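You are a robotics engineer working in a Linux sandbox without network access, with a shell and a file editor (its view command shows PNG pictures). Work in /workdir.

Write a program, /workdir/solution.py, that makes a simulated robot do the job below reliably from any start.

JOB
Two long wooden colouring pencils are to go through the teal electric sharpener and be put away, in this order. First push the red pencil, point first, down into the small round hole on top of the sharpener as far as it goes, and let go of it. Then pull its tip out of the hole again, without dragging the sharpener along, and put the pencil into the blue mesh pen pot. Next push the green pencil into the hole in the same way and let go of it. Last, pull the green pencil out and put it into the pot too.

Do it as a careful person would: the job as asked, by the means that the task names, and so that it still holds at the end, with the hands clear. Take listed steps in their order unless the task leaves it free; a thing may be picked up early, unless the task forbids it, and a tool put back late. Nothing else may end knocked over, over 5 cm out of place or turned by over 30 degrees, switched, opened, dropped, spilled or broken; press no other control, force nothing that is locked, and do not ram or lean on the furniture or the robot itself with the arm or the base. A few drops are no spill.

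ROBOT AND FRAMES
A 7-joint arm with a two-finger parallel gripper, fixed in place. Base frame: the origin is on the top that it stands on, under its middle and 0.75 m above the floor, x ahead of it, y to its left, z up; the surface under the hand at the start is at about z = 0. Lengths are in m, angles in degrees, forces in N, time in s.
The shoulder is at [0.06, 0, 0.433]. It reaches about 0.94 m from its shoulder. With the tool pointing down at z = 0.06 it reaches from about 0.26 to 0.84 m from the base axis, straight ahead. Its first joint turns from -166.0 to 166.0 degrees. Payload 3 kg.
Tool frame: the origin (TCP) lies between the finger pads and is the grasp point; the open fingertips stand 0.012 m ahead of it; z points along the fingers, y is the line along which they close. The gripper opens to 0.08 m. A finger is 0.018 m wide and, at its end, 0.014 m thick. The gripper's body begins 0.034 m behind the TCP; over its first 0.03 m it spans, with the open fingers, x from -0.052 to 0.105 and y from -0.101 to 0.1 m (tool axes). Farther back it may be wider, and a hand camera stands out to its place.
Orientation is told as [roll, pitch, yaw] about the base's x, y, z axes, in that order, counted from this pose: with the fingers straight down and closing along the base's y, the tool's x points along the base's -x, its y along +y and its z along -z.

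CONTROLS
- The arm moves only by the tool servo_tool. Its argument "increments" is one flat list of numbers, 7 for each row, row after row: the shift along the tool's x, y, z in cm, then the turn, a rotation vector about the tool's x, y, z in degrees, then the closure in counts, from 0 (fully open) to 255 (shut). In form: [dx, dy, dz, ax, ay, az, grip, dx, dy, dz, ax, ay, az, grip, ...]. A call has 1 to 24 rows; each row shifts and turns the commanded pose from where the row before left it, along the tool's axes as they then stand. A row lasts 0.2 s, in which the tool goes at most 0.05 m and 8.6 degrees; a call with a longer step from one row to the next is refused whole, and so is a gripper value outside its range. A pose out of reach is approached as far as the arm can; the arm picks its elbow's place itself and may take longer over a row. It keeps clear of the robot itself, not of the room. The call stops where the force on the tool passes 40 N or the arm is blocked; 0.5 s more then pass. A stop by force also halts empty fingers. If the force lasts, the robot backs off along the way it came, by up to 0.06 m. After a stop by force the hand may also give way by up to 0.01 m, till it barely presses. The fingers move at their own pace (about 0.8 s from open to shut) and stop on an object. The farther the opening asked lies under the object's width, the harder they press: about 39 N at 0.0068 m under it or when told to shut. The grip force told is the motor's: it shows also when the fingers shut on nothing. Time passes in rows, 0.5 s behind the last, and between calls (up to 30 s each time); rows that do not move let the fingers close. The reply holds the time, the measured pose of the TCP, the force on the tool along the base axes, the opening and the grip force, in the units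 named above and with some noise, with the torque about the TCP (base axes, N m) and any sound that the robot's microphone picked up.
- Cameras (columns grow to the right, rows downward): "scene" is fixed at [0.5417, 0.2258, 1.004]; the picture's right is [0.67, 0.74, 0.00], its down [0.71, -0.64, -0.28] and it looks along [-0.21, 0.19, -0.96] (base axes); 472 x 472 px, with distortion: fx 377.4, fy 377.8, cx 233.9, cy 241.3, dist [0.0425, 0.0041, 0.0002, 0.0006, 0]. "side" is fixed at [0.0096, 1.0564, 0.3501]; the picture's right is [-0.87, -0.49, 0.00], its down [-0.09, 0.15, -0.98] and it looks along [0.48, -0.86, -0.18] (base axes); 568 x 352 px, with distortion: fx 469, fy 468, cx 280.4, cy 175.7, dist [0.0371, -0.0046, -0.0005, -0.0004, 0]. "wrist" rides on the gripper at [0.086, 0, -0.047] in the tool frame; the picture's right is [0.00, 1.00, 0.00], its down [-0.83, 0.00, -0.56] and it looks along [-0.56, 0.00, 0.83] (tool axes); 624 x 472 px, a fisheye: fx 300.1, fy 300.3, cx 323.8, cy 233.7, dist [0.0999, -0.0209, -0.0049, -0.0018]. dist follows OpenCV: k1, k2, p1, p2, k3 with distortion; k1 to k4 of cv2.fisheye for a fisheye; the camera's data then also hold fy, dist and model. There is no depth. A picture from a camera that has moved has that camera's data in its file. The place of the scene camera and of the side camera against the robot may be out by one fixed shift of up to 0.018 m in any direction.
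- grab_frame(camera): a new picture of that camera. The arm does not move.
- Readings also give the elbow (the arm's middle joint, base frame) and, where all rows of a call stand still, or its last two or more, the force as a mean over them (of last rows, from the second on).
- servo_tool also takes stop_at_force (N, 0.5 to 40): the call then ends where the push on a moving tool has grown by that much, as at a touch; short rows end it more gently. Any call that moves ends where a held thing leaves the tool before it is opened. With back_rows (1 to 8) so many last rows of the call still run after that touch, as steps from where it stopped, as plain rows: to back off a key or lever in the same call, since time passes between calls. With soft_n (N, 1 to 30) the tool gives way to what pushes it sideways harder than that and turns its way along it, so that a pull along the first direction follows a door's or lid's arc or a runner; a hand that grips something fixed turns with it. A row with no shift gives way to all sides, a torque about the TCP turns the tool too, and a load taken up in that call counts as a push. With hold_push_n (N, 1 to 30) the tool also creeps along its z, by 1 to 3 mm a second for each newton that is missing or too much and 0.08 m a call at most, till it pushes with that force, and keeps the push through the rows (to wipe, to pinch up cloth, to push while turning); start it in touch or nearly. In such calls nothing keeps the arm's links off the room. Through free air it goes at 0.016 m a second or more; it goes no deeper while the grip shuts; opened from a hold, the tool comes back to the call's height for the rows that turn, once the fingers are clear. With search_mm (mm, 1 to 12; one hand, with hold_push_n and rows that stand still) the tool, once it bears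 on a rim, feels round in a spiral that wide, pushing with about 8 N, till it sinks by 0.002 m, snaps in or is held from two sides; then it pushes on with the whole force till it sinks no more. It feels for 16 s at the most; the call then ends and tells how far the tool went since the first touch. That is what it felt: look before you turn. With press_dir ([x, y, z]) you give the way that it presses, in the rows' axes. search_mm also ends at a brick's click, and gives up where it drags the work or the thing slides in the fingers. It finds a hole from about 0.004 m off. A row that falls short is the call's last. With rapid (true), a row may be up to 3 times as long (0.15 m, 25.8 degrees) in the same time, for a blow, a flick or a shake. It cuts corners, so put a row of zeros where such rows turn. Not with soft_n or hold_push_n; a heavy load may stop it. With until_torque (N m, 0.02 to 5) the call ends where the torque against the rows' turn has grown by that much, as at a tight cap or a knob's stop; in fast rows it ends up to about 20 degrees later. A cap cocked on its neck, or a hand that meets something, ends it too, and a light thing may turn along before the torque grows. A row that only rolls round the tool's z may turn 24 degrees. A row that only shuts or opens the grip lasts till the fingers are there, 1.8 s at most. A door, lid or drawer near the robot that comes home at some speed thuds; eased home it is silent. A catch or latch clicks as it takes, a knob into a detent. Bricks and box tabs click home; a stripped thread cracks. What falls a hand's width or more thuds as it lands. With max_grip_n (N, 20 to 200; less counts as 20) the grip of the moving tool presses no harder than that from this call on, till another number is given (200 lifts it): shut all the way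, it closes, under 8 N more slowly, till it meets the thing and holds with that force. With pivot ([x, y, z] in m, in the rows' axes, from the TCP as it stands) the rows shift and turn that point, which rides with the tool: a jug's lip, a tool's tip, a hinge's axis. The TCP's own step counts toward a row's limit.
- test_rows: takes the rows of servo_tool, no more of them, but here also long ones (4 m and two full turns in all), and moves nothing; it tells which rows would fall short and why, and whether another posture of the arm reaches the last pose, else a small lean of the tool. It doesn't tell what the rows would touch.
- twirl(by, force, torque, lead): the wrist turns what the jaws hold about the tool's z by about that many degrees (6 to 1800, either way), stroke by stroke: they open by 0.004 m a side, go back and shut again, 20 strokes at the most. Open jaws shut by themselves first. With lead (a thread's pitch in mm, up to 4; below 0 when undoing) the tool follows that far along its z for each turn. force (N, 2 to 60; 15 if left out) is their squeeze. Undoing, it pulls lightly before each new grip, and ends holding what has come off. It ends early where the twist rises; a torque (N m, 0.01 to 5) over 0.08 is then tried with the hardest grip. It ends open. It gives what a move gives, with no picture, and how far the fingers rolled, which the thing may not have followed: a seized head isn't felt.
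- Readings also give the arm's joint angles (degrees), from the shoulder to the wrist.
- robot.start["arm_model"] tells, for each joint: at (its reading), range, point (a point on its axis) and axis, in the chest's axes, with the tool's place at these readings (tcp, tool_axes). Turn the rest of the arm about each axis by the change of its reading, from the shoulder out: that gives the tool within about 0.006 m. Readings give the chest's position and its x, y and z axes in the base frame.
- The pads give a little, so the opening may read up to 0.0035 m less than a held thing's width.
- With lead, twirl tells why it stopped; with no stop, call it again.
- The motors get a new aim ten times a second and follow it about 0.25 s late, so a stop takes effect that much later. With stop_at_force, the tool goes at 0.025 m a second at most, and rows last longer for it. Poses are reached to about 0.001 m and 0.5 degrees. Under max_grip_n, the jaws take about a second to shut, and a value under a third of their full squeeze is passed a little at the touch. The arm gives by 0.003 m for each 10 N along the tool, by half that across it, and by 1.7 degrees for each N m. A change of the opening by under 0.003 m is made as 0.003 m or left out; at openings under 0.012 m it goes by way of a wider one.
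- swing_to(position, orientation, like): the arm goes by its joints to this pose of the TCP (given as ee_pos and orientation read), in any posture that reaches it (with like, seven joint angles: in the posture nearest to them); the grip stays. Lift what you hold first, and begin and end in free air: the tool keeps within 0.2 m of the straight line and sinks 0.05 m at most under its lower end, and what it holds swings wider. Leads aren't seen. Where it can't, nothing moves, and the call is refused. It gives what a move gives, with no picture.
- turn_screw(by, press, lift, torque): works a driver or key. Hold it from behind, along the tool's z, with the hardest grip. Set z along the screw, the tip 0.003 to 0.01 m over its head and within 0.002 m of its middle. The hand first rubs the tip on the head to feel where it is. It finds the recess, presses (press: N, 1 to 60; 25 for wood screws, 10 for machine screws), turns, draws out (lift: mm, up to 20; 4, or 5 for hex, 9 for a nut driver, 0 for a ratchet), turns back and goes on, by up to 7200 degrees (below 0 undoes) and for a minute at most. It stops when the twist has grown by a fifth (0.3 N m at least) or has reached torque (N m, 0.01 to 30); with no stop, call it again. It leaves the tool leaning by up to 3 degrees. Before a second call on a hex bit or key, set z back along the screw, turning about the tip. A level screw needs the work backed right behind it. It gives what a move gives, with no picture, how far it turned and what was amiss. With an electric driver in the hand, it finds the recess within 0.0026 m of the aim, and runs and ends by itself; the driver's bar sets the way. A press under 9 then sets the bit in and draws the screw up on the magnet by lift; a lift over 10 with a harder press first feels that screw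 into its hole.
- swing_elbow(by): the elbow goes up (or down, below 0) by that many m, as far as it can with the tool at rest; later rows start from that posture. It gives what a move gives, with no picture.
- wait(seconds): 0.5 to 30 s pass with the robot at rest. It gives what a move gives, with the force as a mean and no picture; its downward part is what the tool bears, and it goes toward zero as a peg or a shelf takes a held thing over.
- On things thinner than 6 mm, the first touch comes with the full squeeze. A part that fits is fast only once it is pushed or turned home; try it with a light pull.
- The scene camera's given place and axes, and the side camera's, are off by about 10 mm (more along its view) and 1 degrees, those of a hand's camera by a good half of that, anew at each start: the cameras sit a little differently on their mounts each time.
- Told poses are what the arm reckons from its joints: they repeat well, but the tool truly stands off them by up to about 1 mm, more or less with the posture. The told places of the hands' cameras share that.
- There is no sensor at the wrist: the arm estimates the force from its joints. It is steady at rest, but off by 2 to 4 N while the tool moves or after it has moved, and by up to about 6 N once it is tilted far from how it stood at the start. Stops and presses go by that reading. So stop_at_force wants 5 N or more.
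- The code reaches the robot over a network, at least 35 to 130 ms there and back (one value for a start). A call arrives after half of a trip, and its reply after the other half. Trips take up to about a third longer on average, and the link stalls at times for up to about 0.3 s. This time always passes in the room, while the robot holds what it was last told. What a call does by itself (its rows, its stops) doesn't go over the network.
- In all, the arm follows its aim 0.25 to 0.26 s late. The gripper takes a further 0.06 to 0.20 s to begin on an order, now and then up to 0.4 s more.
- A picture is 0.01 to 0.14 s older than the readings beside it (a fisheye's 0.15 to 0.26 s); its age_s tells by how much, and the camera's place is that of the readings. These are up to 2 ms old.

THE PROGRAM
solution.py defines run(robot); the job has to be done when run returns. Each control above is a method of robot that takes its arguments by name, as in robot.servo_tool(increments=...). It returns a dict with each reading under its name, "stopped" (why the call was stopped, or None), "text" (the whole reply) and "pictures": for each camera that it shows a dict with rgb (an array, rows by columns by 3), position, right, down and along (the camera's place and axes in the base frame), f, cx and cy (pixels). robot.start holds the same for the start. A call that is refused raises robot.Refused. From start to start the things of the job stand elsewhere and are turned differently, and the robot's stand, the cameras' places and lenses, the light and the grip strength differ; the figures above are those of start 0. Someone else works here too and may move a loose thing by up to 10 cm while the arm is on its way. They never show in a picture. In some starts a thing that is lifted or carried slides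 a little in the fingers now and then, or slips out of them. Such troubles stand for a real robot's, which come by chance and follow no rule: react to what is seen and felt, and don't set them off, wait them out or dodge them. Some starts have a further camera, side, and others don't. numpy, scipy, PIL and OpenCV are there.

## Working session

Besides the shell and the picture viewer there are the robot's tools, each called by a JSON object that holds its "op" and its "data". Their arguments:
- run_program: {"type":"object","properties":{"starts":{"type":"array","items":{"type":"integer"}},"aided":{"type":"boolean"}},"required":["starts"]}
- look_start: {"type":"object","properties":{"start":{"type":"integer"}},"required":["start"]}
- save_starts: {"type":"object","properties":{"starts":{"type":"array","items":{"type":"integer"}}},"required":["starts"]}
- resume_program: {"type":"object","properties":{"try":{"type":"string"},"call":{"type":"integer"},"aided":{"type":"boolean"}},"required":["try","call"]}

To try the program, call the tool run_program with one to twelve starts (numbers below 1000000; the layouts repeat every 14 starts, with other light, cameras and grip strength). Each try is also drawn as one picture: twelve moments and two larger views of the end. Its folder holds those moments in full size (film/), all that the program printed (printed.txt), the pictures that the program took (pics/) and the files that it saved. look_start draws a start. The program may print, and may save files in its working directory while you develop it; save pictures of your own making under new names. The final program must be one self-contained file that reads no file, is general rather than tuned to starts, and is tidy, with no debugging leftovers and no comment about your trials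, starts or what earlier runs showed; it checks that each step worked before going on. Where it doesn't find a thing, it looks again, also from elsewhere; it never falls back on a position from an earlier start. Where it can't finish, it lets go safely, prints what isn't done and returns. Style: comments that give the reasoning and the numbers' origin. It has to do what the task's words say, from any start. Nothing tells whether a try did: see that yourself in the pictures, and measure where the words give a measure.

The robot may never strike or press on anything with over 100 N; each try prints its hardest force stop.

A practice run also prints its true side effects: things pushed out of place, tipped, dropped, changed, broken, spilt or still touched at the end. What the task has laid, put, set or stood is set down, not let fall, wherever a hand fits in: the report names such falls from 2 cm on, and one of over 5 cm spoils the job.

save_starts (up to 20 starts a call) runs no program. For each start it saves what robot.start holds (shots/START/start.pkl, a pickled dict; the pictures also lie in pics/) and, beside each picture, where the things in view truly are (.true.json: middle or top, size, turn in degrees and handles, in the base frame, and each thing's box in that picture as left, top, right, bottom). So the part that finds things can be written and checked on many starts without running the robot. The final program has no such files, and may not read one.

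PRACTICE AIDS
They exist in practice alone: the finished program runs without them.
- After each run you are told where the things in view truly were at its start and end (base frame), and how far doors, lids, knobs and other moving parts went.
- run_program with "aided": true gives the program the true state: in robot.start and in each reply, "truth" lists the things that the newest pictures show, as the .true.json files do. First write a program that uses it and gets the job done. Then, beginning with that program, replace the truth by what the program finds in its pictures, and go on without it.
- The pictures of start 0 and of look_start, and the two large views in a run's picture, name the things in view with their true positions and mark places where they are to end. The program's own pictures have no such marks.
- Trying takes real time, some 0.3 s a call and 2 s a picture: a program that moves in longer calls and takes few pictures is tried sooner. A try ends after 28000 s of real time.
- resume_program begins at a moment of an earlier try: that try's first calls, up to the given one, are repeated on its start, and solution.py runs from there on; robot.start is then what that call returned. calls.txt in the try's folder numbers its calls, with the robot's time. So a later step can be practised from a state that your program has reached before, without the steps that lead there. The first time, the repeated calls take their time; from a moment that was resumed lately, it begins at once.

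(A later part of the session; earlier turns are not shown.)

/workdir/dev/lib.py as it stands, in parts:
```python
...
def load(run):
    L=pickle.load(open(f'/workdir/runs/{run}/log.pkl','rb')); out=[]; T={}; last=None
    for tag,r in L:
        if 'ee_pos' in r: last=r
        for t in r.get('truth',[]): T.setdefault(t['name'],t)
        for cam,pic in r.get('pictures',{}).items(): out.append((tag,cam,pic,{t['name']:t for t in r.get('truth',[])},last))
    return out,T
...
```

View /workdir/runs/008_start0/film.png

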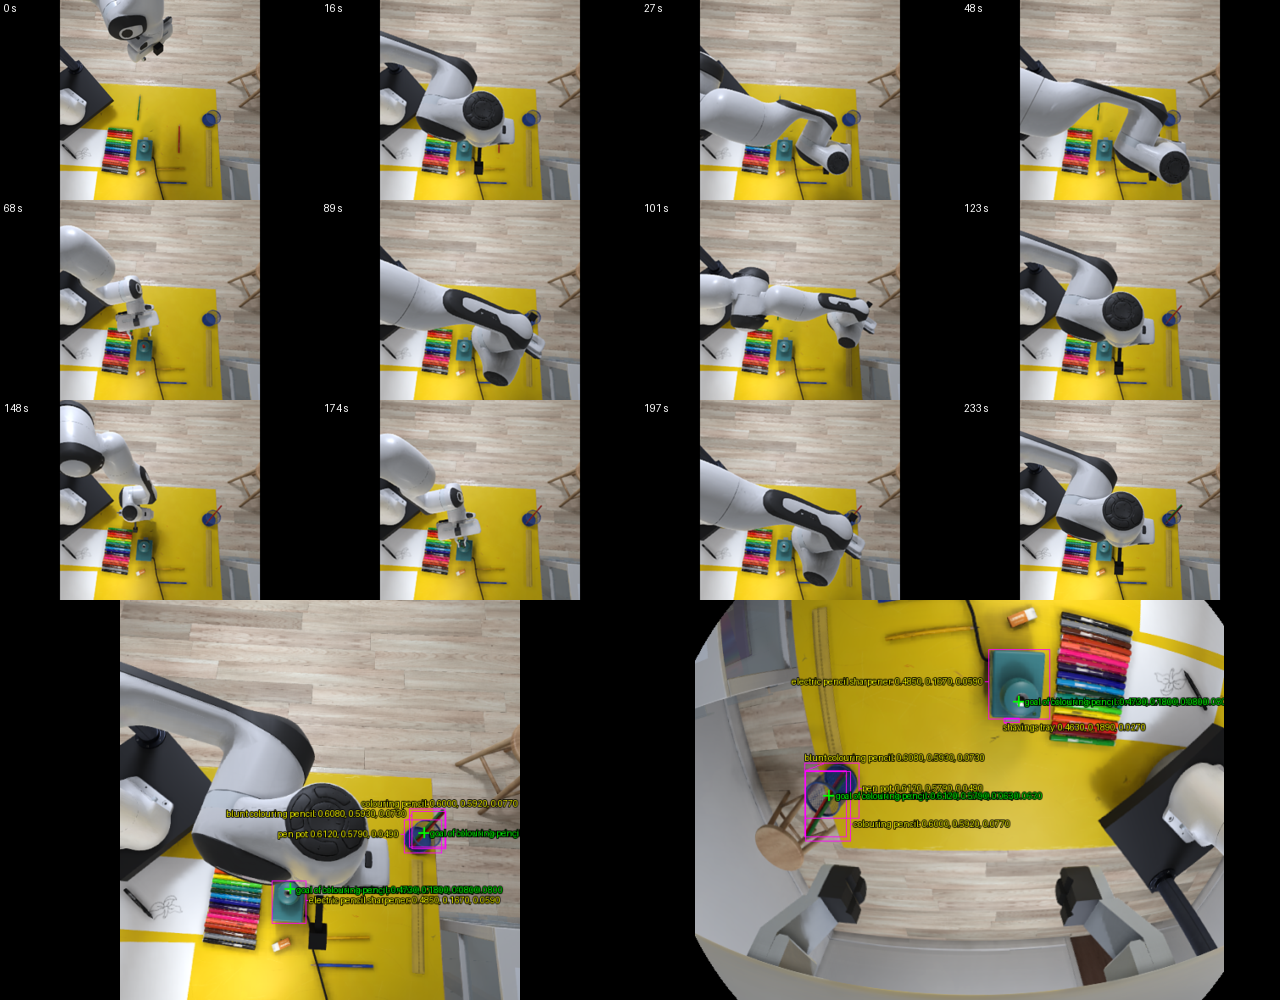

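```bash
cd /workdir && cut -c1-190 runs/008_start0/out.txt | head -125
```

```text
    > find_mouth  [0.4745 0.176  0.118 ] 0.4s
    > find_pot  [0.611  0.5792 0.    ] 0.4s
  1 survey:servo_tool 2.2 [0.221, 0.4692, 0.4044] [0.0, 0.0, 0.0] F [0.0, -0.2, -0.1] w 0.08  
  2 survey:servo_tool 3.1 [0.2207, 0.4689, 0.4505] [0.1, 0.0, 0.0] F [0.4, 1.5, -1.5] w 0.08  
  3 survey:swing_to 5.3 [0.3909, 0.3752, 0.4497] [-0.2, 0.1, -45.1] F [2.3, 1.1, -1.5] w 0.08  
  6 survey:swing_to 9.8 [0.4867, 0.3497, 0.45] [-0.2, 40.0, 44.7] F [-0.1, 1.2, -0.9] w 0.08  
  9 survey:swing_to 14.8 [0.5113, 0.2538, 0.4495] [0.1, 5.1, 134.8] F [1.1, 0.0, -1.4] w 0.08  
    > mount [5.  4.8 3.2] [-0.35 -0.45  0.06] 3 420
    > find_mouth  [0.4725 0.1806 0.118 ] 0.2s
    > find_pot  [0.6095 0.5781 0.    ] 0.3s
    > find_potted ['red'] None 0.2s
    > find_potted ['green'] None 0.2s
    > find_standing ['red'] None 0.0s
    > measure_lying ['red'] Pencil([504.5 428.1   3.7],[ 0.707 -0.707 -0.   ]) 0.0s
    > find_lying ['red'] Pencil([504.5 428.1   3.7],[ 0.707 -0.707 -0.   ]) 1.9s
    > plan_grasp ['red'] (0.135,1) 0.1s
  12 pick_up:swing_to 20.5 [0.5024, 0.4305, 0.3496] [0.1, 33.8, 135.0] F [2.5, 1.3, -2.5] w 0.08  
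  13 pick_up:servo_tool 21.5 [0.5338, 0.3991, 0.3501] [0.1, 34.2, 135.0] F [3.3, 0.2, -1.9] w 0.08  
  14 pick_up:servo_tool 23.1 [0.5335, 0.3992, 0.2297] [0.0, 34.3, 135.0] F [2.6, 0.7, -2.9] w 0.08  
    > mount [5.3 5.2 1.4] [-0.32 -0.5   0.13] 4 630
    > measure_lying ['red'] Pencil([506.1 427.2   3.7],[ 0.706 -0.708 -0.   ]) 0.0s
    > find_mouth  [0.4729 0.1804 0.118 ] 0.0s
    > find_pot  None 0.0s
    > plan_grasp ['red'] (0.135,1) 0.1s
  17 pick_up:servo_tool 26.7 [0.6036, 0.332, 0.201] [-0.4, -12.5, 135.1] F [2.2, 0.6, -1.0] w 0.08  
    > measure_lying ['red'] Pencil([504.8 428.1   3.7],[ 0.706 -0.708 -0.   ]) 0.0s
    > find_mouth  None 0.0s
    > find_pot  None 0.0s
  20 pick_up:servo_tool 29.6 [0.6032, 0.331, 0.2008] [-0.4, -12.4, 135.2] F [2.5, 0.1, -2.0] w 0.0262  
  21 pick_up:servo_tool 35.4 [0.6029, 0.3299, 0.0688] [0.1, -11.9, 135.1] F [3.0, 0.6, -2.5] w 0.0262  
    > measure_lying ['red'] Pencil([504.2 428.9   3.7],[ 0.707 -0.708 -0.   ]) 0.0s
  24 pick_up/touch_desk:servo_tool 39.5 [0.6022, 0.3296, 0.0175] [0.2, -12.0, 134.7] F [1.2, -1.6, -1.2] w 0.0262  
  25 pick_up/touch_desk:servo_tool 41.8 [0.6037, 0.3308, 0.0142] [0.1, -12.0, 134.7] F [1.0, -0.4, 0.3] w 0.0262 stopped in row 8: the force on the tool changed by as much as was asked; the 
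  26 pick_up:servo_tool 43.4 [0.6032, 0.33, 0.0143] [0.2, -12.0, 134.7] F [0.9, -0.9, 0.4] w 0.0067  
  27 pick_up:servo_tool 44.8 [0.6034, 0.3301, 0.0338] [0.2, -12.0, 134.7] F [0.4, 0.9, -2.2] w 0.0067  
    > choose  -31.378 0.1s
  28 push_in/look_ahead:servo_tool 47.6 [0.6024, 0.3294, 0.3503] [0.2, -11.9, 134.7] F [1.6, 0.7, -1.7] w 0.0067  
  29 push_in/look_ahead:swing_to 50.3 [0.3838, 0.3049, 0.3501] [0.2, 53.9, 148.7] F [3.0, 1.7, -2.6] w 0.0067  
    > mount [5.5 5.2 1.4] [-0.32 -0.52  0.15] 5 1150
    > find_mouth  [0.4725 0.1798 0.118 ] 0.0s
  32 push_in:servo_tool 53.3 [0.464, 0.1853, 0.315] [-1.1, 78.0, 147.6] F [3.2, 1.8, -4.5] w 0.0067  
    > measure_held ['red'] Pencil([-131.3    0.3   38.5],[ 0.979  0.001 -0.206]) 0.0s
    > find_mouth  [0.4727 0.1793 0.118 ] 0.0s
  35 push_in/aim_at_mouth:servo_tool 56.0 [0.4642, 0.1849, 0.2695] [1.1, 78.3, 149.8] F [1.6, 1.9, -5.1] w 0.0067  
    > measure_held ['red'] Pencil([-131.9    0.2   37.4],[ 0.98   0.002 -0.197]) 0.0s
    > find_mouth  [0.4732 0.1788 0.118 ] 0.0s
  38 push_in:servo_tool 61.6 [0.4641, 0.1846, 0.2231] [1.0, 78.3, 149.6] F [4.1, 3.9, -4.9] w 0.0067  
  39 push_in:servo_tool 64.7 [0.4646, 0.1851, 0.2152] [1.2, 78.3, 149.9] F [3.6, 1.8, -2.1] w 0.0067 stopped in row 12: the force on the tool changed by as much as was asked; the commanded p
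  40 push_in:servo_tool 66.4 [0.4644, 0.1849, 0.2149] [1.3, 78.3, 149.9] F [2.0, 2.7, -3.0] w 0.0704  
  41 look_at_standing:servo_tool 67.6 [0.4296, 0.2058, 0.2148] [1.1, 78.3, 149.8] F [3.2, 3.2, -4.7] w 0.0704  
  42 look_at_standing:servo_tool 68.6 [0.4418, 0.2275, 0.2519] [1.4, 77.8, 150.1] F [2.6, 3.1, -4.2] w 0.0704  
  45 look_at_standing:servo_tool 70.8 [0.4147, 0.1848, 0.2515] [-1.4, 77.9, 147.0] F [5.2, 3.0, -3.1] w 0.0704  
    > find_mouth  [0.4727 0.1793 0.118 ] 0.0s
    > find_standing ['red'] Pencil([471.8 178.2  80. ],[0.038 0.044 0.998]) 0.0s
  48 pull_out:servo_tool 73.2 [0.44, 0.2045, 0.2289] [8.8, 77.5, 157.2] F [3.5, 1.0, -4.7] w 0.0704  
  49 pull_out:servo_tool 74.6 [0.4733, 0.1832, 0.221] [8.3, 77.5, 156.7] F [3.6, 2.7, -3.6] w 0.0704  
  50 pull_out:servo_tool 76.4 [0.4732, 0.1833, 0.2208] [8.4, 77.5, 156.8] F [3.8, 2.9, -3.3] w 0.0069  
  51 pull_out:servo_tool 80.0 [0.4738, 0.1849, 0.2774] [8.3, 77.5, 156.7] F [2.8, 1.7, -4.1] w 0.0069  
    > find_mouth  [0.4732 0.1793 0.118 ] 0.0s
    > choose  (101.437,24,0) 0.3s
  54 put_away/look_ahead:servo_tool 82.7 [0.4744, 0.1848, 0.3501] [8.3, 77.4, 156.7] F [5.2, 2.9, -4.2] w 0.0069  
  55 put_away/look_ahead:servo_tool 83.9 [0.4079, 0.2259, 0.3505] [8.5, 77.5, 156.9] F [3.1, 0.9, -2.9] w 0.0069  
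  56 put_away/look_ahead:swing_to 88.5 [0.5785, 0.4291, 0.3504] [-0.2, 53.8, -78.5] F [1.7, 0.0, -2.8] w 0.0069  
    > mount [5.4 5.6 1. ] [-0.29 -0.5   0.13] 6 1750
    > find_pot  [0.6115 0.5801 0.    ] 0.0s
  59 put_away:servo_tool 92.4 [0.5905, 0.6923, 0.3193] [0.2, 54.1, -78.5] F [0.7, -0.1, -0.5] w 0.0069  
    > measure_held ['red'] Pencil([-1.401e+02 -1.000e-01  3.310e+01],[ 0.977 -0.001 -0.213]) 0.0s
    > share ['yellow'] 0.000 0.0s
    > share ['blue'] 0.848 0.0s
  62 put_away:servo_tool 94.8 [0.5951, 0.6603, 0.2439] [0.2, 54.1, -78.6] F [0.3, -0.9, -2.2] w 0.0069  
    > measure_held ['red'] Pencil([-140.3   -0.5   33. ],[ 0.977  0.001 -0.211]) 0.0s
    > share ['yellow'] 0.000 0.0s
    > share ['blue'] 0.806 0.0s
  65 put_away:servo_tool 101.5 [0.605, 0.6144, 0.1387] [-0.5, 53.8, -79.1] F [1.8, -1.6, -0.9] w 0.0069  
    > measure_held ['red'] Pencil([-140.4   -0.5   33.5],[ 0.977  0.001 -0.215]) 0.0s
    > share ['yellow'] 0.000 0.0s
    > share ['blue'] 0.424 0.0s
  68 put_away:servo_tool 104.3 [0.6041, 0.6135, 0.1384] [-0.5, 53.8, -79.1] F [0.6, 0.0, -1.2] w 0.026  
  69 put_away:servo_tool 105.9 [0.6124, 0.5739, 0.1874] [-0.6, 53.8, -79.1] F [0.4, -0.5, -2.5] w 0.026  
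  70 survey:servo_tool 107.7 [0.6116, 0.574, 0.3509] [-0.6, 53.7, -79.2] F [0.1, -0.8, -1.9] w 0.026  
  71 survey:servo_tool 108.9 [0.6247, 0.5109, 0.3511] [-0.2, 53.9, -78.4] F [1.9, -1.4, -2.4] w 0.026  
  72 survey:servo_tool 110.7 [0.6248, 0.5111, 0.3508] [-0.2, 53.8, -78.4] F [1.9, -0.7, -2.4] w 0.0796  
  73 survey:servo_tool 112.1 [0.6245, 0.5115, 0.4498] [-0.3, 53.7, -78.5] F [1.4, -1.0, -1.6] w 0.0796  
  74 survey:swing_to 114.4 [0.392, 0.374, 0.45] [0.1, -0.1, -45.4] F [1.8, 0.2, -1.4] w 0.0796  
  77 survey:swing_to 118.7 [0.4867, 0.3492, 0.4496] [-0.1, 40.1, 44.8] F [-0.9, 0.2, 0.7] w 0.0796  
  80 survey:swing_to 123.0 [0.5112, 0.2538, 0.4498] [-0.1, 4.8, 135.0] F [2.2, -1.3, -1.8] w 0.0796  
    > find_mouth  [0.4725 0.1798 0.118 ] 0.2s
    > find_pot  [0.6095 0.5781 0.    ] 0.2s
    > find_potted ['red'] Pencil([618.5 546.6   4. ],[-0.149  0.544  0.826]) 0.2s
    > find_potted ['green'] None 0.2s
    > find_standing ['green'] None 0.0s
    > measure_lying ['green'] Pencil([194.9 370.2   3.7],[ 0.708 -0.706 -0.   ]) 0.0s
    > find_lying ['green'] Pencil([194.9 370.2   3.7],[ 0.708 -0.706 -0.   ]) 1.5s
    > plan_grasp ['green'] (0.135,1) 0.1s
  83 pick_up:swing_to 128.5 [0.1927, 0.3725, 0.3497] [-0.3, 34.0, 134.7] F [3.9, 1.5, -3.5] w 0.0796  
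  84 pick_up:servo_tool 129.5 [0.2241, 0.3407, 0.35] [0.5, 34.0, 135.7] F [2.6, 1.2, -2.0] w 0.0796  
  85 pick_up:servo_tool 131.1 [0.2248, 0.3414, 0.2297] [0.0, 34.0, 135.1] F [3.7, 1.7, -2.1] w 0.0796  
    > measure_lying ['green'] Pencil([194.5 371.6   3.7],[ 0.706 -0.708 -0.   ]) 0.0s
    > find_mouth  None 0.0s
    > find_pot  None 0.0s
    > plan_grasp ['green'] (0.135,1) 0.1s
  88 pick_up:servo_tool 134.6 [0.2917, 0.2745, 0.2005] [-0.4, -12.1, 134.6] F [0.9, 0.8, -2.3] w 0.0796  
    > measure_lying ['green'] Pencil([193.9 371.7   3.7],[ 0.706 -0.709 -0.   ]) 0.0s
    > find_mouth  None 0.0s
    > find_pot  None 0.0s
  91 pick_up:servo_tool 137.7 [0.2916, 0.2747, 0.2003] [-0.3, -11.9, 134.6] F [0.8, 0.8, -2.5] w 0.0258  
  92 pick_up:servo_tool 143.5 [0.2904, 0.274, 0.0702] [0.2, -11.9, 135.0] F [1.7, -0.8, -2.3] w 0.0258  
    > measure_lying ['green'] Pencil([192.9 372.4   3.7],[ 0.706 -0.708 -0.   ]) 0.0s
  95 pick_up/touch_desk:servo_tool 147.6 [0.2913, 0.2745, 0.0171] [0.2, -11.9, 135.0] F [0.9, -0.2, -1.9] w 0.0258  
  96 pick_up/touch_desk:servo_tool 149.8 [0.291, 0.2745, 0.014] [0.2, -11.9, 135.1] F [3.1, -0.3, -1.4] w 0.0258 stopped in row 8: the force on the tool changed by as much as was asked; the 
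  97 pick_up:servo_tool 151.6 [0.291, 0.2745, 0.014] [0.2, -11.9, 135.1] F [3.7, -0.5, -1.7] w 0.0067  
  98 pick_up:servo_tool 153.2 [0.2908, 0.2739, 0.0333] [0.2, -11.9, 135.1] F [0.4, 1.0, -1.1] w 0.0067  
    > choose  -31.465 0.0s
  99 push_in/look_ahead:servo_tool 156.1 [0.291, 0.2712, 0.3509] [0.1, -12.1, 134.8] F [1.7, -1.3, -0.9] w 0.0067  
  100 push_in/look_ahead:swing_to 158.4 [0.3845, 0.3043, 0.3503] [0.2, 53.9, 148.7] F [2.4, 0.9, -3.3] w 0.0067  
    > mount [5.5 5.5 1.2] [-0.29 -0.51  0.12] 7 2345
    > find_mouth  [0.4727 0.1798 0.118 ] 0.0s
  103 push_in:servo_tool 161.5 [0.4647, 0.1857, 0.3152] [-0.8, 78.1, 147.8] F [2.9, 1.4, -3.7] w 0.0067  
    > measure_held ['green'] Pencil([-130.3    0.4   38. ],[ 0.979  0.001 -0.206]) 0.0s
    > find_mouth  [0.4725 0.1793 0.118 ] 0.0s
  106 push_in/aim_at_mouth:servo_tool 164.1 [0.4641, 0.1856, 0.2687] [-1.1, 78.2, 147.6] F [4.3, 1.5, -3.4] w 0.0067  
    > measure_held ['green'] Pencil([-131.2    0.2   37.2],[ 0.98   0.001 -0.199]) 0.0s
    > find_mouth  [0.4727 0.1791 0.118 ] 0.0s
  109 push_in/aim_at_mouth:servo_tool 166.1 [0.4643, 0.1844, 0.2688] [2.0, 78.6, 150.5] F [3.4, 2.7, -1.8] w 0.0067  
    > measure_held ['green'] Pencil([-131.3    0.6   37.1],[ 0.98  -0.    -0.198]) 0.0s
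```

```bash
cd /workdir && python3 - <<'E'
import pickle
L=pickle.load(open('runs/008_start0/log.pkl','rb'))
for i in (38,39,40,51,65,68): print(i,L[i][0],L[i][1]['text'][:900].replace('\n',' | '),'\n')
print(L[39][1].keys())
E
```

```text
38 push_in:servo_tool clock: 61.6 | ee_pos: [0.4641, 0.1846, 0.2231] | orientation: [1.0, 78.3, 149.6] | wrist_force: [4.1, 3.9, -4.9] | wrist_torque: [-0.15, -0.18, -0.24] | width: 0.0067 | grip_force: 38.7 | joint angles: [47.7, 19.5, 0.6, 147.0, -97.5, 76.4, -13.8] | elbow: [0.1832, 0.136, 0.7028] | joints allow a turn about the tool's z of: [130.0, -190.0] | chest position: [-0.0002, 0.0001, 0.4331] | chest axes: [[1.0, 0.0, 0.0], [0.0, 1.0, 0.0], [0.0, 0.0, 1.0]] 

39 push_in:servo_tool clock: 64.7 | ee_pos: [0.4646, 0.1851, 0.2152] | orientation: [1.2, 78.3, 149.9] | wrist_force: [3.6, 1.8, -2.1] | wrist_torque: [-0.17, -0.11, -0.17] | width: 0.0067 | grip_force: 38.5 | joint angles: [47.6, 21.1, 0.6, 146.3, -97.6, 76.5, -13.0] | elbow: [0.1878, 0.1419, 0.6979] | joints allow a turn about the tool's z of: [130.0, -190.0] | chest position: [-0.0002, 0.0001, 0.4331] | chest axes: [[1.0, 0.0, 0.0], [0.0, 1.0, 0.0], [0.0, 0.0, 1.0]] | stopped in row 12: the force on the tool changed by as much as was asked; the commanded pose now lies on the row's line, as far along as the tool got 

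40 push_in:servo_tool clock: 66.4 | ee_pos: [0.4644, 0.1849, 0.2149] | orientation: [1.3, 78.3, 149.9] | wrist_force: [2.0, 2.7, -3.0] | mean force: [2.54, 2.3, -3.11] | wrist_torque: [-0.18, 0.02, -0.13] | width: 0.0704 | grip_force: 0.0 | joint angles: [47.6, 21.2, 0.6, 146.3, -97.6, 76.5, -13.0] | elbow: [0.1878, 0.1419, 0.6979] | joints allow a turn about the tool's z of: [130.0, -190.0] | chest position: [-0.0002, 0.0001, 0.4331] | chest axes: [[1.0, 0.0, 0.0], [0.0, 1.0, 0.0], [0.0, 0.0, 1.0]] 

51 pull_out:servo_tool clock: 80.0 | ee_pos: [0.4738, 0.1849, 0.2774] | orientation: [8.3, 77.5, 156.7] | wrist_force: [2.8, 1.7, -4.1] | wrist_torque: [-0.21, -0.18, -0.08] | width: 0.0069 | grip_force: 38.6 | joint angles: [45.6, 9.8, 1.1, 149.1, -96.3, 74.5, -23.3] | elbow: [0.1529, 0.0969, 0.7301] | joints allow a turn about the tool's z of: [140.0, -180.0] | chest position: [-0.0002, 0.0001, 0.4331] | chest axes: [[1.0, 0.0, 0.0], [0.0, 1.0, 0.0], [0.0, 0.0, 1.0]] 

65 put_away:servo_tool clock: 101.5 | ee_pos: [0.605, 0.6144, 0.1387] | orientation: [-0.5, 53.8, -79.1] | wrist_force: [1.8, -1.6, -0.9] | wrist_torque: [0.22, 0.18, 0.17] | width: 0.0069 | grip_force: 39.0 | joint angles: [40.1, 68.6, 4.2, 61.5, 70.9, 44.0, 67.7] | elbow: [0.3041, 0.2139, 0.472] | joints allow a turn about the tool's z of: [50.0, -320.0] | chest position: [-0.0002, 0.0001, 0.4331] | chest axes: [[1.0, 0.0, 0.0], [0.0, 1.0, 0.0], [0.0, 0.0, 1.0]] 

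68 put_away:servo_tool clock: 104.3 | ee_pos: [0.6041, 0.6135, 0.1384] | orientation: [-0.5, 53.8, -79.1] | wrist_force: [0.6, 0.0, -1.2] | mean force: [0.7, -0.11, -1.15] | wrist_torque: [0.17, 0.12, 0.07] | width: 0.026 | grip_force: 0.1 | joint angles: [40.1, 68.4, 4.3, 61.9, 71.0, 43.9, 67.4] | elbow: [0.3041, 0.213, 0.473] | joints allow a turn about the tool's z of: [50.0, -320.0] | chest position: [-0.0002, 0.0001, 0.4331] | chest axes: [[1.0, 0.0, 0.0], [0.0, 1.0, 0.0], [0.0, 0.0, 1.0]] 

dict_keys(['stopped', 'text', 'clock', 'ee_pos', 'orientation', 'wrist_force', 'wrist_torque', 'width', 'grip_force', 'joint angles', 'elbow', "joints allow a turn about the tool's z of", 'chest position', 'chest axes', 'stopped in row 12', 'truth', 'pictures'])
```

{"op": "run_program", "data": {"starts": [1,2,3,4,5,6], "aided": true}}

```text
start 1: the program ran to its end; ended at 226 s after 156 calls; force stops 1, the hardest at 40 N; side effects: none; picture: runs/009_start1/film.png
truly, at the start (base frame, m): blunt colouring pencil middle [0.604, 0.329, 0.004], turned -135.0 degrees; sharpener's mouth top [0.495, 0.14, 0.08], turned -87.0 degrees; pen pot middle [0.518, 0.547, 0.049], turned 9.0 degrees; colouring pencil middle [0.292, 0.274, 0.004], turned -135.0 degrees; left lamp head middle [0.694, -0.116, 0.332], turned to 0.0 degrees (shut 0.0, open -35.0); electric pencil sharpener middle [0.513, 0.141, 0.059], turned -87.0 degrees; shavings tray middle [0.482, 0.139, 0.027], turned -87.0 degrees; felt pen cap middle [0.428, 0.071, 0.006], turned -49.0 degrees; magenta felt pen cap middle [0.487, 0.012, 0.006], turned -50.0 degrees; sky felt pen middle [0.411, 0.021, 0.006], turned -49.0 degrees; forest felt pen middle [0.4, 0.029, 0.006], turned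 -49.0 degrees; lime felt pen middle [0.381, 0.049, 0.006], turned -49.0 degrees; navy felt pen middle [0.42, 0.011, 0.006], turned 41.0 degrees; felt pen middle [0.372, 0.059, 0.006], turned -48.0 degrees; felt pen middle [0.432, 0.0, 0.006], turned -49.0 degrees; felt pen middle [0.362, 0.071, 0.006], turned -48.0 degrees
truly, at the end (base frame, m): blunt colouring pencil middle [0.518, 0.562, 0.074], turned 61.0 degrees; sharpener's mouth top [0.495, 0.14, 0.08], turned -87.0 degrees; pen pot middle [0.518, 0.547, 0.049], turned 9.0 degrees; colouring pencil middle [0.511, 0.56, 0.075], turned 119.0 degrees; electric pencil sharpener middle [0.513, 0.141, 0.059], turned -87.0 degrees; left lamp head middle [0.694, -0.116, 0.332], turned to 0.0 degrees (shut 0.0, open -35.0); shavings tray middle [0.482, 0.139, 0.027], turned -87.0 degrees
truly, parts that move: left lamp head turns from 0 (shut) to -35 (open) degrees: 0 at the start, 0 to 0 on the way, 0 at the end; left table drawer slides from 0 (shut) to 320 (open) mm: 0 at the start, 0 to 0 on the way, 0 at the end
The sharpener has shifted by 21 mm.
The sharpener has shifted by 21 mm.
Both pencils have been through the sharpener and stand in the pot.
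 calls 156

start 2: the program ran to its end; ended at 390 s after 263 calls; force stops 0; side effects: pen pot was pushed out of place; picture: runs/009_start2/film.png
truly, at the start (base frame, m): blunt colouring pencil middle [0.604, 0.4, 0.004], turned -135.0 degrees; sharpener's mouth top [0.539, 0.198, 0.08], turned 58.0 degrees; pen pot middle [0.638, 0.607, 0.049], turned -89.0 degrees; colouring pencil middle [0.292, 0.345, 0.004], turned -135.0 degrees; left lamp head middle [0.694, -0.045, 0.332], turned to 0.0 degrees (shut 0.0, open -35.0); electric pencil sharpener middle [0.524, 0.207, 0.059], turned 58.0 degrees; shavings tray middle [0.55, 0.191, 0.027], turned 58.0 degrees; felt pen cap middle [0.427, 0.142, 0.006], turned -49.0 degrees; magenta felt pen cap middle [0.487, 0.082, 0.006], turned -50.0 degrees; sky felt pen middle [0.411, 0.092, 0.006], turned -49.0 degrees; navy felt pen middle [0.42, 0.082, 0.006], turned 41.0 degrees; forest felt pen middle [0.4, 0.1, 0.006], turned -49.0 degrees; felt pen middle [0.432, 0.071, 0.006], turned -49.0 degrees; raspberry felt pen middle [0.442, 0.062, 0.006], turned -50.0 degrees; lime felt pen middle [0.381, 0.12, 0.006], turned -49.0 degrees; felt pen middle [0.372, 0.13, 0.006], turned -48.0 degrees
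truly, at the end (base frame, m): blunt colouring pencil middle [0.662, 0.562, 0.074], turned 62.0 degrees; sharpener's mouth top [0.539, 0.198, 0.08], turned 58.0 degrees; pen pot middle [0.669, 0.549, 0.049], turned -54.0 degrees; colouring pencil middle [0.652, 0.557, 0.077], turned -25.0 degrees; left lamp head middle [0.694, -0.045, 0.332], turned to 0.0 degrees (shut 0.0, open -35.0); electric pencil sharpener middle [0.524, 0.207, 0.059], turned 58.0 degrees; shavings tray middle [0.55, 0.191, 0.027], turned 58.0 degrees
truly, parts that move: left lamp head turns from 0 (shut) to -35 (open) degrees: 0 at the start, 0 to 0 on the way, 0 at the end
The sharpener has shifted by 18 mm.
red pencil: the arm fell short of its aim
red pencil: the arm cannot swing there: it found no way there; nothing moved
red pencil: the arm fell short of its aim
red pencil: the arm cannot swing there: it found no way there; nothing moved
The sharpener has shifted by 19 mm.
green pencil: the pencil met something on its way into the pot
green pencil: the arm cannot swing there: it found no way there; nothing moved
green pencil: the pencil met something on its way into the pot
green pencil: the arm cannot swing there: it found no way there; nothing moved
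green pencil: the pencil met something on its way into the pot
green pencil: the arm cannot swing there: it found no way there; nothing moved
Both pencils have been through the sharpener and stand in the pot.
 calls 258

start 3: the program ran to its end; ended at 305 s after 195 calls; force stops 0; side effects: pencil red is still touched; picture: runs/009_start3/film.png
truly, at the start (base frame, m): blunt colouring pencil middle [0.604, 0.4, 0.004], turned -135.0 degrees; sharpener's mouth top [0.549, 0.251, 0.08], turned 126.0 degrees; pen pot middle [0.641, 0.609, 0.049], turned -174.0 degrees; colouring pencil middle [0.292, 0.345, 0.004], turned -135.0 degrees; felt pen middle [0.333, 0.171, 0.006], turned -48.0 degrees; wine felt pen middle [0.341, 0.16, 0.006], turned 42.0 degrees; felt pen middle [0.352, 0.151, 0.006], turned -48.0 degrees; felt pen cap middle [0.29, 0.133, 0.006], turned -48.0 degrees; felt pen middle [0.362, 0.142, 0.006], turned -48.0 degrees; wine felt pen cap middle [0.299, 0.122, 0.006], turned 42.0 degrees; felt pen cap middle [0.309, 0.113, 0.006], turned -48.0 degrees; felt pen middle [0.372, 0.13, 0.006], turned -48.0 degrees; electric pencil sharpener middle [0.535, 0.24, 0.059], turned 126.0 degrees; felt pen cap middle [0.319, 0.104, 0.006], turned -48.0 degrees; lime felt pen middle [0.381, 0.12, 0.006], turned -49.0 degrees; felt pen cap middle [0.427, 0.142, 0.006], turned -49.0 degrees
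truly, at the end (base frame, m): blunt colouring pencil middle [0.637, 0.629, 0.384], turned -93.0 degrees; sharpener's mouth top [0.549, 0.251, 0.08], turned 126.0 degrees; pen pot middle [0.641, 0.609, 0.049], turned -174.0 degrees; colouring pencil middle [0.292, 0.345, 0.004], turned -135.0 degrees
truly, parts that move: left lamp head turns from 0 (shut) to -35 (open) degrees: 0 at the start, 0 to 0 on the way, 0 at the end; left table drawer slides from 0 (shut) to 320 (open) mm: 0 at the start, 0 to 0 on the way, 0 at the end
red pencil: the arm fell short of its aim
red pencil: the arm cannot swing there: it found no way there; nothing moved
red pencil: the arm fell short of its aim
red pencil: the arm cannot swing there: it found no way there; nothing moved
red pencil: the arm fell short of its aim
red pencil: the arm cannot swing there: it found no way there; nothing moved
red pencil: the arm fell short of its aim
red pencil: the arm cannot swing there: it found no way there; nothing moved
red pencil: the arm fell short of its aim
red pencil: the arm cannot swing there: it found no way there; nothing moved
red pencil: the arm fell short of its aim
The hand could not be cleared: the arm cannot swing there: it found no way there; nothing moved
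Not done.
 calls 189

start 4: the program ran to its end; ended at 714 s after 475 calls; force stops 0; side effects: pen pot was pushed out of place; picture: runs/009_start4/film.png
truly, at the start (base frame, m): blunt colouring pencil middle [0.604, 0.4, 0.004], turned -135.0 degrees; sharpener's mouth top [0.516, 0.229, 0.08], turned -87.0 degrees; pen pot middle [0.491, 0.395, 0.049], turned 76.0 degrees; colouring pencil middle [0.292, 0.345, 0.004], turned -135.0 degrees; left lamp head middle [0.694, -0.045, 0.332], turned to 0.0 degrees (shut 0.0, open -35.0); electric pencil sharpener middle [0.534, 0.23, 0.059], turned -87.0 degrees; shavings tray middle [0.503, 0.228, 0.027], turned -87.0 degrees; eraser middle [0.594, 0.106, 0.006], turned -110.0 degrees; magenta felt pen cap middle [0.487, 0.082, 0.006], turned -50.0 degrees; felt pen cap middle [0.428, 0.142, 0.006], turned -49.0 degrees; rust felt pen cap middle [0.504, 0.061, 0.006], turned -50.0 degrees; navy felt pen middle [0.42, 0.081, 0.006], turned 41.0 degrees; felt pen middle [0.432, 0.071, 0.006], turned -49.0 degrees; raspberry felt pen middle [0.442, 0.062, 0.006], turned -50.0 degrees; sky felt pen middle [0.411, 0.092, 0.006], turned -49.0 degrees; forest felt pen middle [0.4, 0.1, 0.006], turned -49.0 degrees
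truly, at the end (base frame, m): blunt colouring pencil middle [0.495, 0.47, 0.074], turned 14.0 degrees; sharpener's mouth top [0.516, 0.229, 0.08], turned -87.0 degrees; pen pot middle [0.502, 0.457, 0.049], turned 87.0 degrees; colouring pencil middle [0.403, 0.551, 0.004], turned 30.0 degrees
truly, parts that move: left lamp head turns from 0 (shut) to -35 (open) degrees: 0 at the start, 0 to 0 on the way, 0 at the end; left table drawer slides from 0 (shut) to 320 (open) mm: 0 at the start, 0 to 0 on the way, 0 at the end
red pencil: the pencil is no longer where it was
red pencil: the pencil is no longer where it was
red pencil: the pencil is no longer where it was
red pencil: the pencil did not go into the hole
red pencil: the pencil did not go into the hole
The sharpener has shifted by 21 mm.
green pencil: the pencil is no longer where it was
green pencil: the pencil is no longer where it was
green pencil: the pencil is no longer where it was
green pencil: the pencil is no longer where it was
green pencil: the pencil is no longer where it was
green pencil: the pencil is no longer where it was
green pencil: the pencil is no longer where it was
green pencil: the pencil is no longer where it was
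green pencil: the pencil is no longer where it was
green pencil: the pencil is no longer where it was
green pencil: the pencil is no longer where it was
Not done.
 calls 475

start 5: the program ran to its end; ended at 218 s after 148 calls; force stops 0; side effects: pencil red is still touched; picture: runs/009_start5/film.png
truly, at the start (base frame, m): blunt colouring pencil middle [0.604, 0.329, 0.004], turned -135.0 degrees; sharpener's mouth top [0.575, 0.174, 0.08], turned -9.0 degrees; pen pot middle [0.486, 0.533, 0.049], turned 61.0 degrees; colouring pencil middle [0.292, 0.274, 0.004], turned -135.0 degrees
truly, at the end (base frame, m): blunt colouring pencil middle [0.489, 0.276, 0.43], turned 44.0 degrees; sharpener's mouth top [0.575, 0.174, 0.08], turned -9.0 degrees; pen pot middle [0.486, 0.533, 0.049], turned 61.0 degrees; colouring pencil middle [0.292, 0.274, 0.004], turned -135.0 degrees; electric pencil sharpener middle [0.577, 0.192, 0.059], turned -9.0 degrees; left lamp head middle [0.694, -0.116, 0.332], turned to 0.0 degrees (shut 0.0, open -35.0); shavings tray middle [0.573, 0.161, 0.027], turned -9.0 degrees
truly, parts that move: left lamp head turns from 0 (shut) to -35 (open) degrees: 0 at the start, 0 to 0 on the way, 0 at the end; left table drawer slides from 0 (shut) to 320 (open) mm: 0 at the start, 0 to 0 on the way, 0 at the end
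red pencil: a pose is out of reach
red pencil: a pose is out of reach
red pencil: a pose is out of reach
red pencil: a pose is out of reach
red pencil: a pose is out of reach
red pencil: a pose is out of reach
red pencil: a pose is out of reach
red pencil: a pose is out of reach
red pencil: a pose is out of reach
red pencil: a pose is out of reach
red pencil: a pose is out of reach
red pencil: a pose is out of reach
The hand could not be cleared: a pose is out of reach
Not done.
 calls 148

start 6: the program ran to its end; ended at 335 s after 220 calls; force stops 0; side effects: none; picture: runs/009_start6/film.png
truly, at the start (base frame, m): blunt colouring pencil middle [0.604, 0.329, 0.004], turned -135.0 degrees; sharpener's mouth top [0.596, 0.172, 0.08], turned 134.0 degrees; pen pot middle [0.601, 0.57, 0.049], turned 6.0 degrees; colouring pencil middle [0.292, 0.274, 0.004], turned -135.0 degrees; felt pen middle [0.333, 0.101, 0.006], turned -48.0 degrees; wine felt pen middle [0.341, 0.09, 0.006], turned 42.0 degrees; electric pencil sharpener middle [0.583, 0.16, 0.059], turned 134.0 degrees; felt pen middle [0.352, 0.081, 0.006], turned -48.0 degrees; felt pen middle [0.362, 0.071, 0.006], turned -48.0 degrees; felt pen middle [0.372, 0.059, 0.006], turned -48.0 degrees; felt pen cap middle [0.428, 0.071, 0.006], turned -49.0 degrees; lime felt pen middle [0.381, 0.049, 0.006], turned -49.0 degrees; felt pen cap middle [0.29, 0.062, 0.006], turned -48.0 degrees; wine felt pen cap middle [0.299, 0.051, 0.006], turned 42.0 degrees; felt pen cap middle [0.309, 0.042, 0.006], turned -48.0 degrees; forest felt pen middle [0.4, 0.029, 0.006], turned -49.0 degrees
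truly, at the end (base frame, m): blunt colouring pencil middle [0.601, 0.584, 0.074], turned -21.0 degrees; sharpener's mouth top [0.596, 0.172, 0.08], turned 134.0 degrees; pen pot middle [0.601, 0.57, 0.049], turned 6.0 degrees; colouring pencil middle [0.587, 0.585, 0.077], turned -23.0 degrees
truly, parts that move: left lamp head turns from 0 (shut) to -35 (open) degrees: 0 at the start, 0 to 0 on the way, 0 at the end; left table drawer slides from 0 (shut) to 320 (open) mm: 0 at the start, 0 to 0 on the way, 0 at the end
The sharpener has shifted by 23 mm.
The sharpener has shifted by 25 mm.
green pencil: the arm cannot swing there: it found no way there; nothing moved
Both pencils have been through the sharpener and stand in the pot.
 calls 219
```

```bash
cd /workdir && echo ---1; grep -n -B3 -A2 "passed its limit" runs/009_start1/out.txt | cut -c1-260; grep -n -B2 "shifted" runs/009_start1/out.txt | cut -c1-200; echo ---2; sed -n '55,110p' runs/009_start2/out.txt | cut -c1-200
```

```text
---1
115-  95 pick_up:servo_tool 141.4 [0.3222, 0.2424, 0.0699] [0.0, -12.0, 134.8] F [-0.8, -2.3, 1.5] w 0.026  
116-    > measure_lying ['green'] Pencil([227.9 337.    3.7],[ 0.707 -0.708 -0.   ]) 0.0s
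117-  98 pick_up/touch_desk:servo_tool 145.3 [0.3232, 0.2415, 0.0167] [0.0, -12.0, 134.8] F [-0.6, -1.2, -0.5] w 0.026  
118:  99 pick_up/touch_desk:servo_tool 147.0 [0.3231, 0.2418, 0.0138] [0.0, -12.0, 134.8] F [0.6, -1.5, 0.5] w 0.026 stopped in row 6: the force on the tool passed its limit at 40 N (the readings are from after the stop); the c 
119-  100 pick_up:servo_tool 148.5 [0.3232, 0.2418, 0.0138] [0.0, -12.0, 134.8] F [0.7, -1.6, 0.4] w 0.007  
120-  101 pick_up:servo_tool 149.9 [0.3233, 0.2413, 0.0343] [0.0, -12.0, 134.8] F [-0.1, -1.2, -0.9] w 0.007  
65-  54 pull_out:servo_tool 79.9 [0.5064, 0.1326, 0.2767] [2.5, 72.1, 143.8] F [-0.1, 1.1, -0.3] w 0.007  
66-    > find_mouth  [0.5093 0.1256 0.118 ] 0.0s
67:The sharpener has shifted by 21 mm.
--
143-  125 pull_out:servo_tool 182.2 [0.5014, 0.1352, 0.2809] [2.5, 74.0, 145.2] F [-0.3, 1.0, -0.9] w 0.0065  
144-    > find_mouth  [0.5093 0.1254 0.118 ] 0.0s
145:The sharpener has shifted by 21 mm.
---2
    > find_mouth  [0.5395 0.1962 0.118 ] 0.0s
    > find_standing ['red'] Pencil([538.8 197.   81. ],[ 0.027 -0.032  0.999]) 0.0s
  48 pull_out:servo_tool 71.5 [0.5072, 0.2153, 0.2315] [-1.6, 76.2, 146.1] F [-3.7, 0.7, -0.1] w 0.0698  
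  49 pull_out:servo_tool 72.6 [0.5405, 0.1945, 0.2218] [-1.5, 75.6, 146.3] F [-2.3, 0.8, -0.1] w 0.0698  
  50 pull_out:servo_tool 74.6 [0.5404, 0.1946, 0.2217] [-1.6, 75.6, 146.2] F [-2.2, 1.0, -0.5] w 0.0064  
  51 pull_out:servo_tool 78.1 [0.5424, 0.1931, 0.2786] [-1.5, 75.6, 146.3] F [-2.3, 0.0, -1.8] w 0.0064  
    > find_mouth  [0.5513 0.1827 0.118 ] 0.0s
The sharpener has shifted by 18 mm.
    > choose  (101.333,24,0) 0.3s
  54 put_away/look_ahead:servo_tool 80.7 [0.5434, 0.1929, 0.35] [-1.4, 75.6, 146.4] F [-1.8, -0.4, -1.4] w 0.0064  
  55 put_away/look_ahead:servo_tool 82.0 [0.4775, 0.2345, 0.3503] [-1.5, 75.6, 146.3] F [0.4, -0.3, -0.7] w 0.0064  
  56 put_away/look_ahead:swing_to 87.2 [0.6048, 0.4548, 0.3499] [-0.3, 54.1, -79.2] F [-1.2, 0.9, -2.1] w 0.0064  
    > mount [-3.  -2.6 -5.1] [ 0.18  0.13 -0.26] 6 1616
    > find_pot  [0.638  0.6075 0.    ] 0.0s
  59 put_away:servo_tool 91.3 [0.6137, 0.7042, 0.3203] [0.2, 53.9, -78.5] F [-1.2, 1.6, -1.5] w 0.0064  
red pencil: the arm fell short of its aim
  60 survey:servo_tool 92.2 [0.6143, 0.7039, 0.3498] [0.3, 53.9, -78.5] F [-0.9, 1.1, -0.8] w 0.0064  
  61 survey:servo_tool 93.5 [0.6261, 0.6407, 0.3497] [0.3, 53.8, -78.0] F [-0.1, 1.4, -2.2] w 0.0064  
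  62 survey:servo_tool 94.9 [0.6264, 0.6411, 0.4505] [0.3, 53.8, -78.4] F [-1.6, 0.9, -0.4] w 0.0064  
red pencil: the arm cannot swing there: it found no way there; nothing moved
  63 survey:servo_tool 95.7 [0.6265, 0.6406, 0.4494] [0.2, 53.9, -78.5] F [-1.6, 0.5, 0.4] w 0.0064  
  64 survey:swing_to 98.5 [0.397, 0.369, 0.4505] [0.1, -0.1, -46.1] F [1.9, 2.5, -0.8] w 0.0064  
  67 survey:swing_to 102.7 [0.4917, 0.3423, 0.4494] [0.2, 39.9, 43.8] F [0.5, 0.4, 1.6] w 0.0064  
  70 survey:swing_to 106.8 [0.5147, 0.2465, 0.4496] [0.0, 5.2, 133.7] F [0.9, 1.6, -0.5] w 0.0064  
    > find_mouth  [0.5393 0.197  0.118 ] 0.2s
    > find_pot  [0.638  0.6055 0.    ] 0.3s
    > find_potted ['red'] None 0.2s
    > find_potted ['green'] None 0.2s
    > choose  (101.328,24,0) 0.3s
  73 put_away/look_ahead:swing_to 114.2 [0.6071, 0.4566, 0.3494] [-0.3, 54.0, -78.6] F [-0.8, 1.0, 0.7] w 0.0064  
    > mount [-3.  -2.6 -5.3] [ 0.18  0.13 -0.26] 7 2134
    > find_pot  [0.638  0.6075 0.    ] 0.0s
  76 put_away:servo_tool 118.2 [0.6138, 0.7035, 0.3204] [-0.1, 54.0, -78.6] F [-1.1, 0.7, -0.6] w 0.0064  
red pencil: the arm fell short of its aim
  77 survey:servo_tool 119.1 [0.6148, 0.7031, 0.3499] [0.1, 54.0, -78.6] F [-1.3, 1.4, -0.2] w 0.0064  
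  78 survey:servo_tool 120.4 [0.627, 0.6396, 0.3498] [0.0, 53.9, -78.6] F [-1.2, 1.7, -1.9] w 0.0064  
  79 survey:servo_tool 121.9 [0.6271, 0.6392, 0.4508] [0.0, 54.0, -78.6] F [-0.8, -0.1, -1.2] w 0.0064  
red pencil: the arm cannot swing there: it found no way there; nothing moved
  80 survey:servo_tool 122.7 [0.6271, 0.6392, 0.4495] [0.0, 54.0, -78.6] F [-1.0, -0.3, -1.3] w 0.0064  
  81 survey:swing_to 125.5 [0.3964, 0.3683, 0.4504] [0.0, -0.2, -46.1] F [0.9, 1.4, -0.9] w 0.0064  
  84 survey:swing_to 129.7 [0.4925, 0.342, 0.4497] [-0.2, 40.1, 43.7] F [-0.6, -0.6, 0.8] w 0.0064  
  87 survey:swing_to 133.8 [0.515, 0.246, 0.4499] [0.1, 5.0, 134.0] F [-0.6, 2.0, -0.7] w 0.0064  
    > find_mouth  [0.5393 0.197  0.118 ] 0.2s
    > find_pot  [0.64   0.6055 0.    ] 0.3s
    > find_potted ['red'] None 0.2s
    > find_potted ['green'] None 0.2s
    > choose  (86.230,24,0) 0.3s
  90 put_away/look_ahead:swing_to 141.8 [0.5705, 0.4699, 0.3501] [0.0, 54.0, -93.6] F [-2.2, 1.1, -0.7] w 0.0064  
    > mount [-3.  -2.6 -5.1] [ 0.18  0.13 -0.27] 8 2655
    > find_pot  [0.638  0.6075 0.    ] 0.0s
  93 put_away:servo_tool 146.3 [0.6422, 0.71, 0.3204] [0.4, 53.8, -93.6] F [-1.2, -0.1, -1.7] w 0.0064  
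    > measure_held ['red'] Pencil([-130.5   -0.4   56.1],[ 0.927  0.008 -0.375]) 0.0s
    > share ['yellow'] 0.000 0.0s
    > share ['blue'] 0.986 0.0s
  96 put_away:servo_tool 148.6 [0.6417, 0.6883, 0.2426] [0.5, 44.2, -93.0] F [-0.5, 0.6, -0.8] w 0.0064  
    > measure_held ['red'] Pencil([-1.312e+02 -1.000e-01  5.710e+01],[ 0.925  0.003 -0.381]) 0.0s
```

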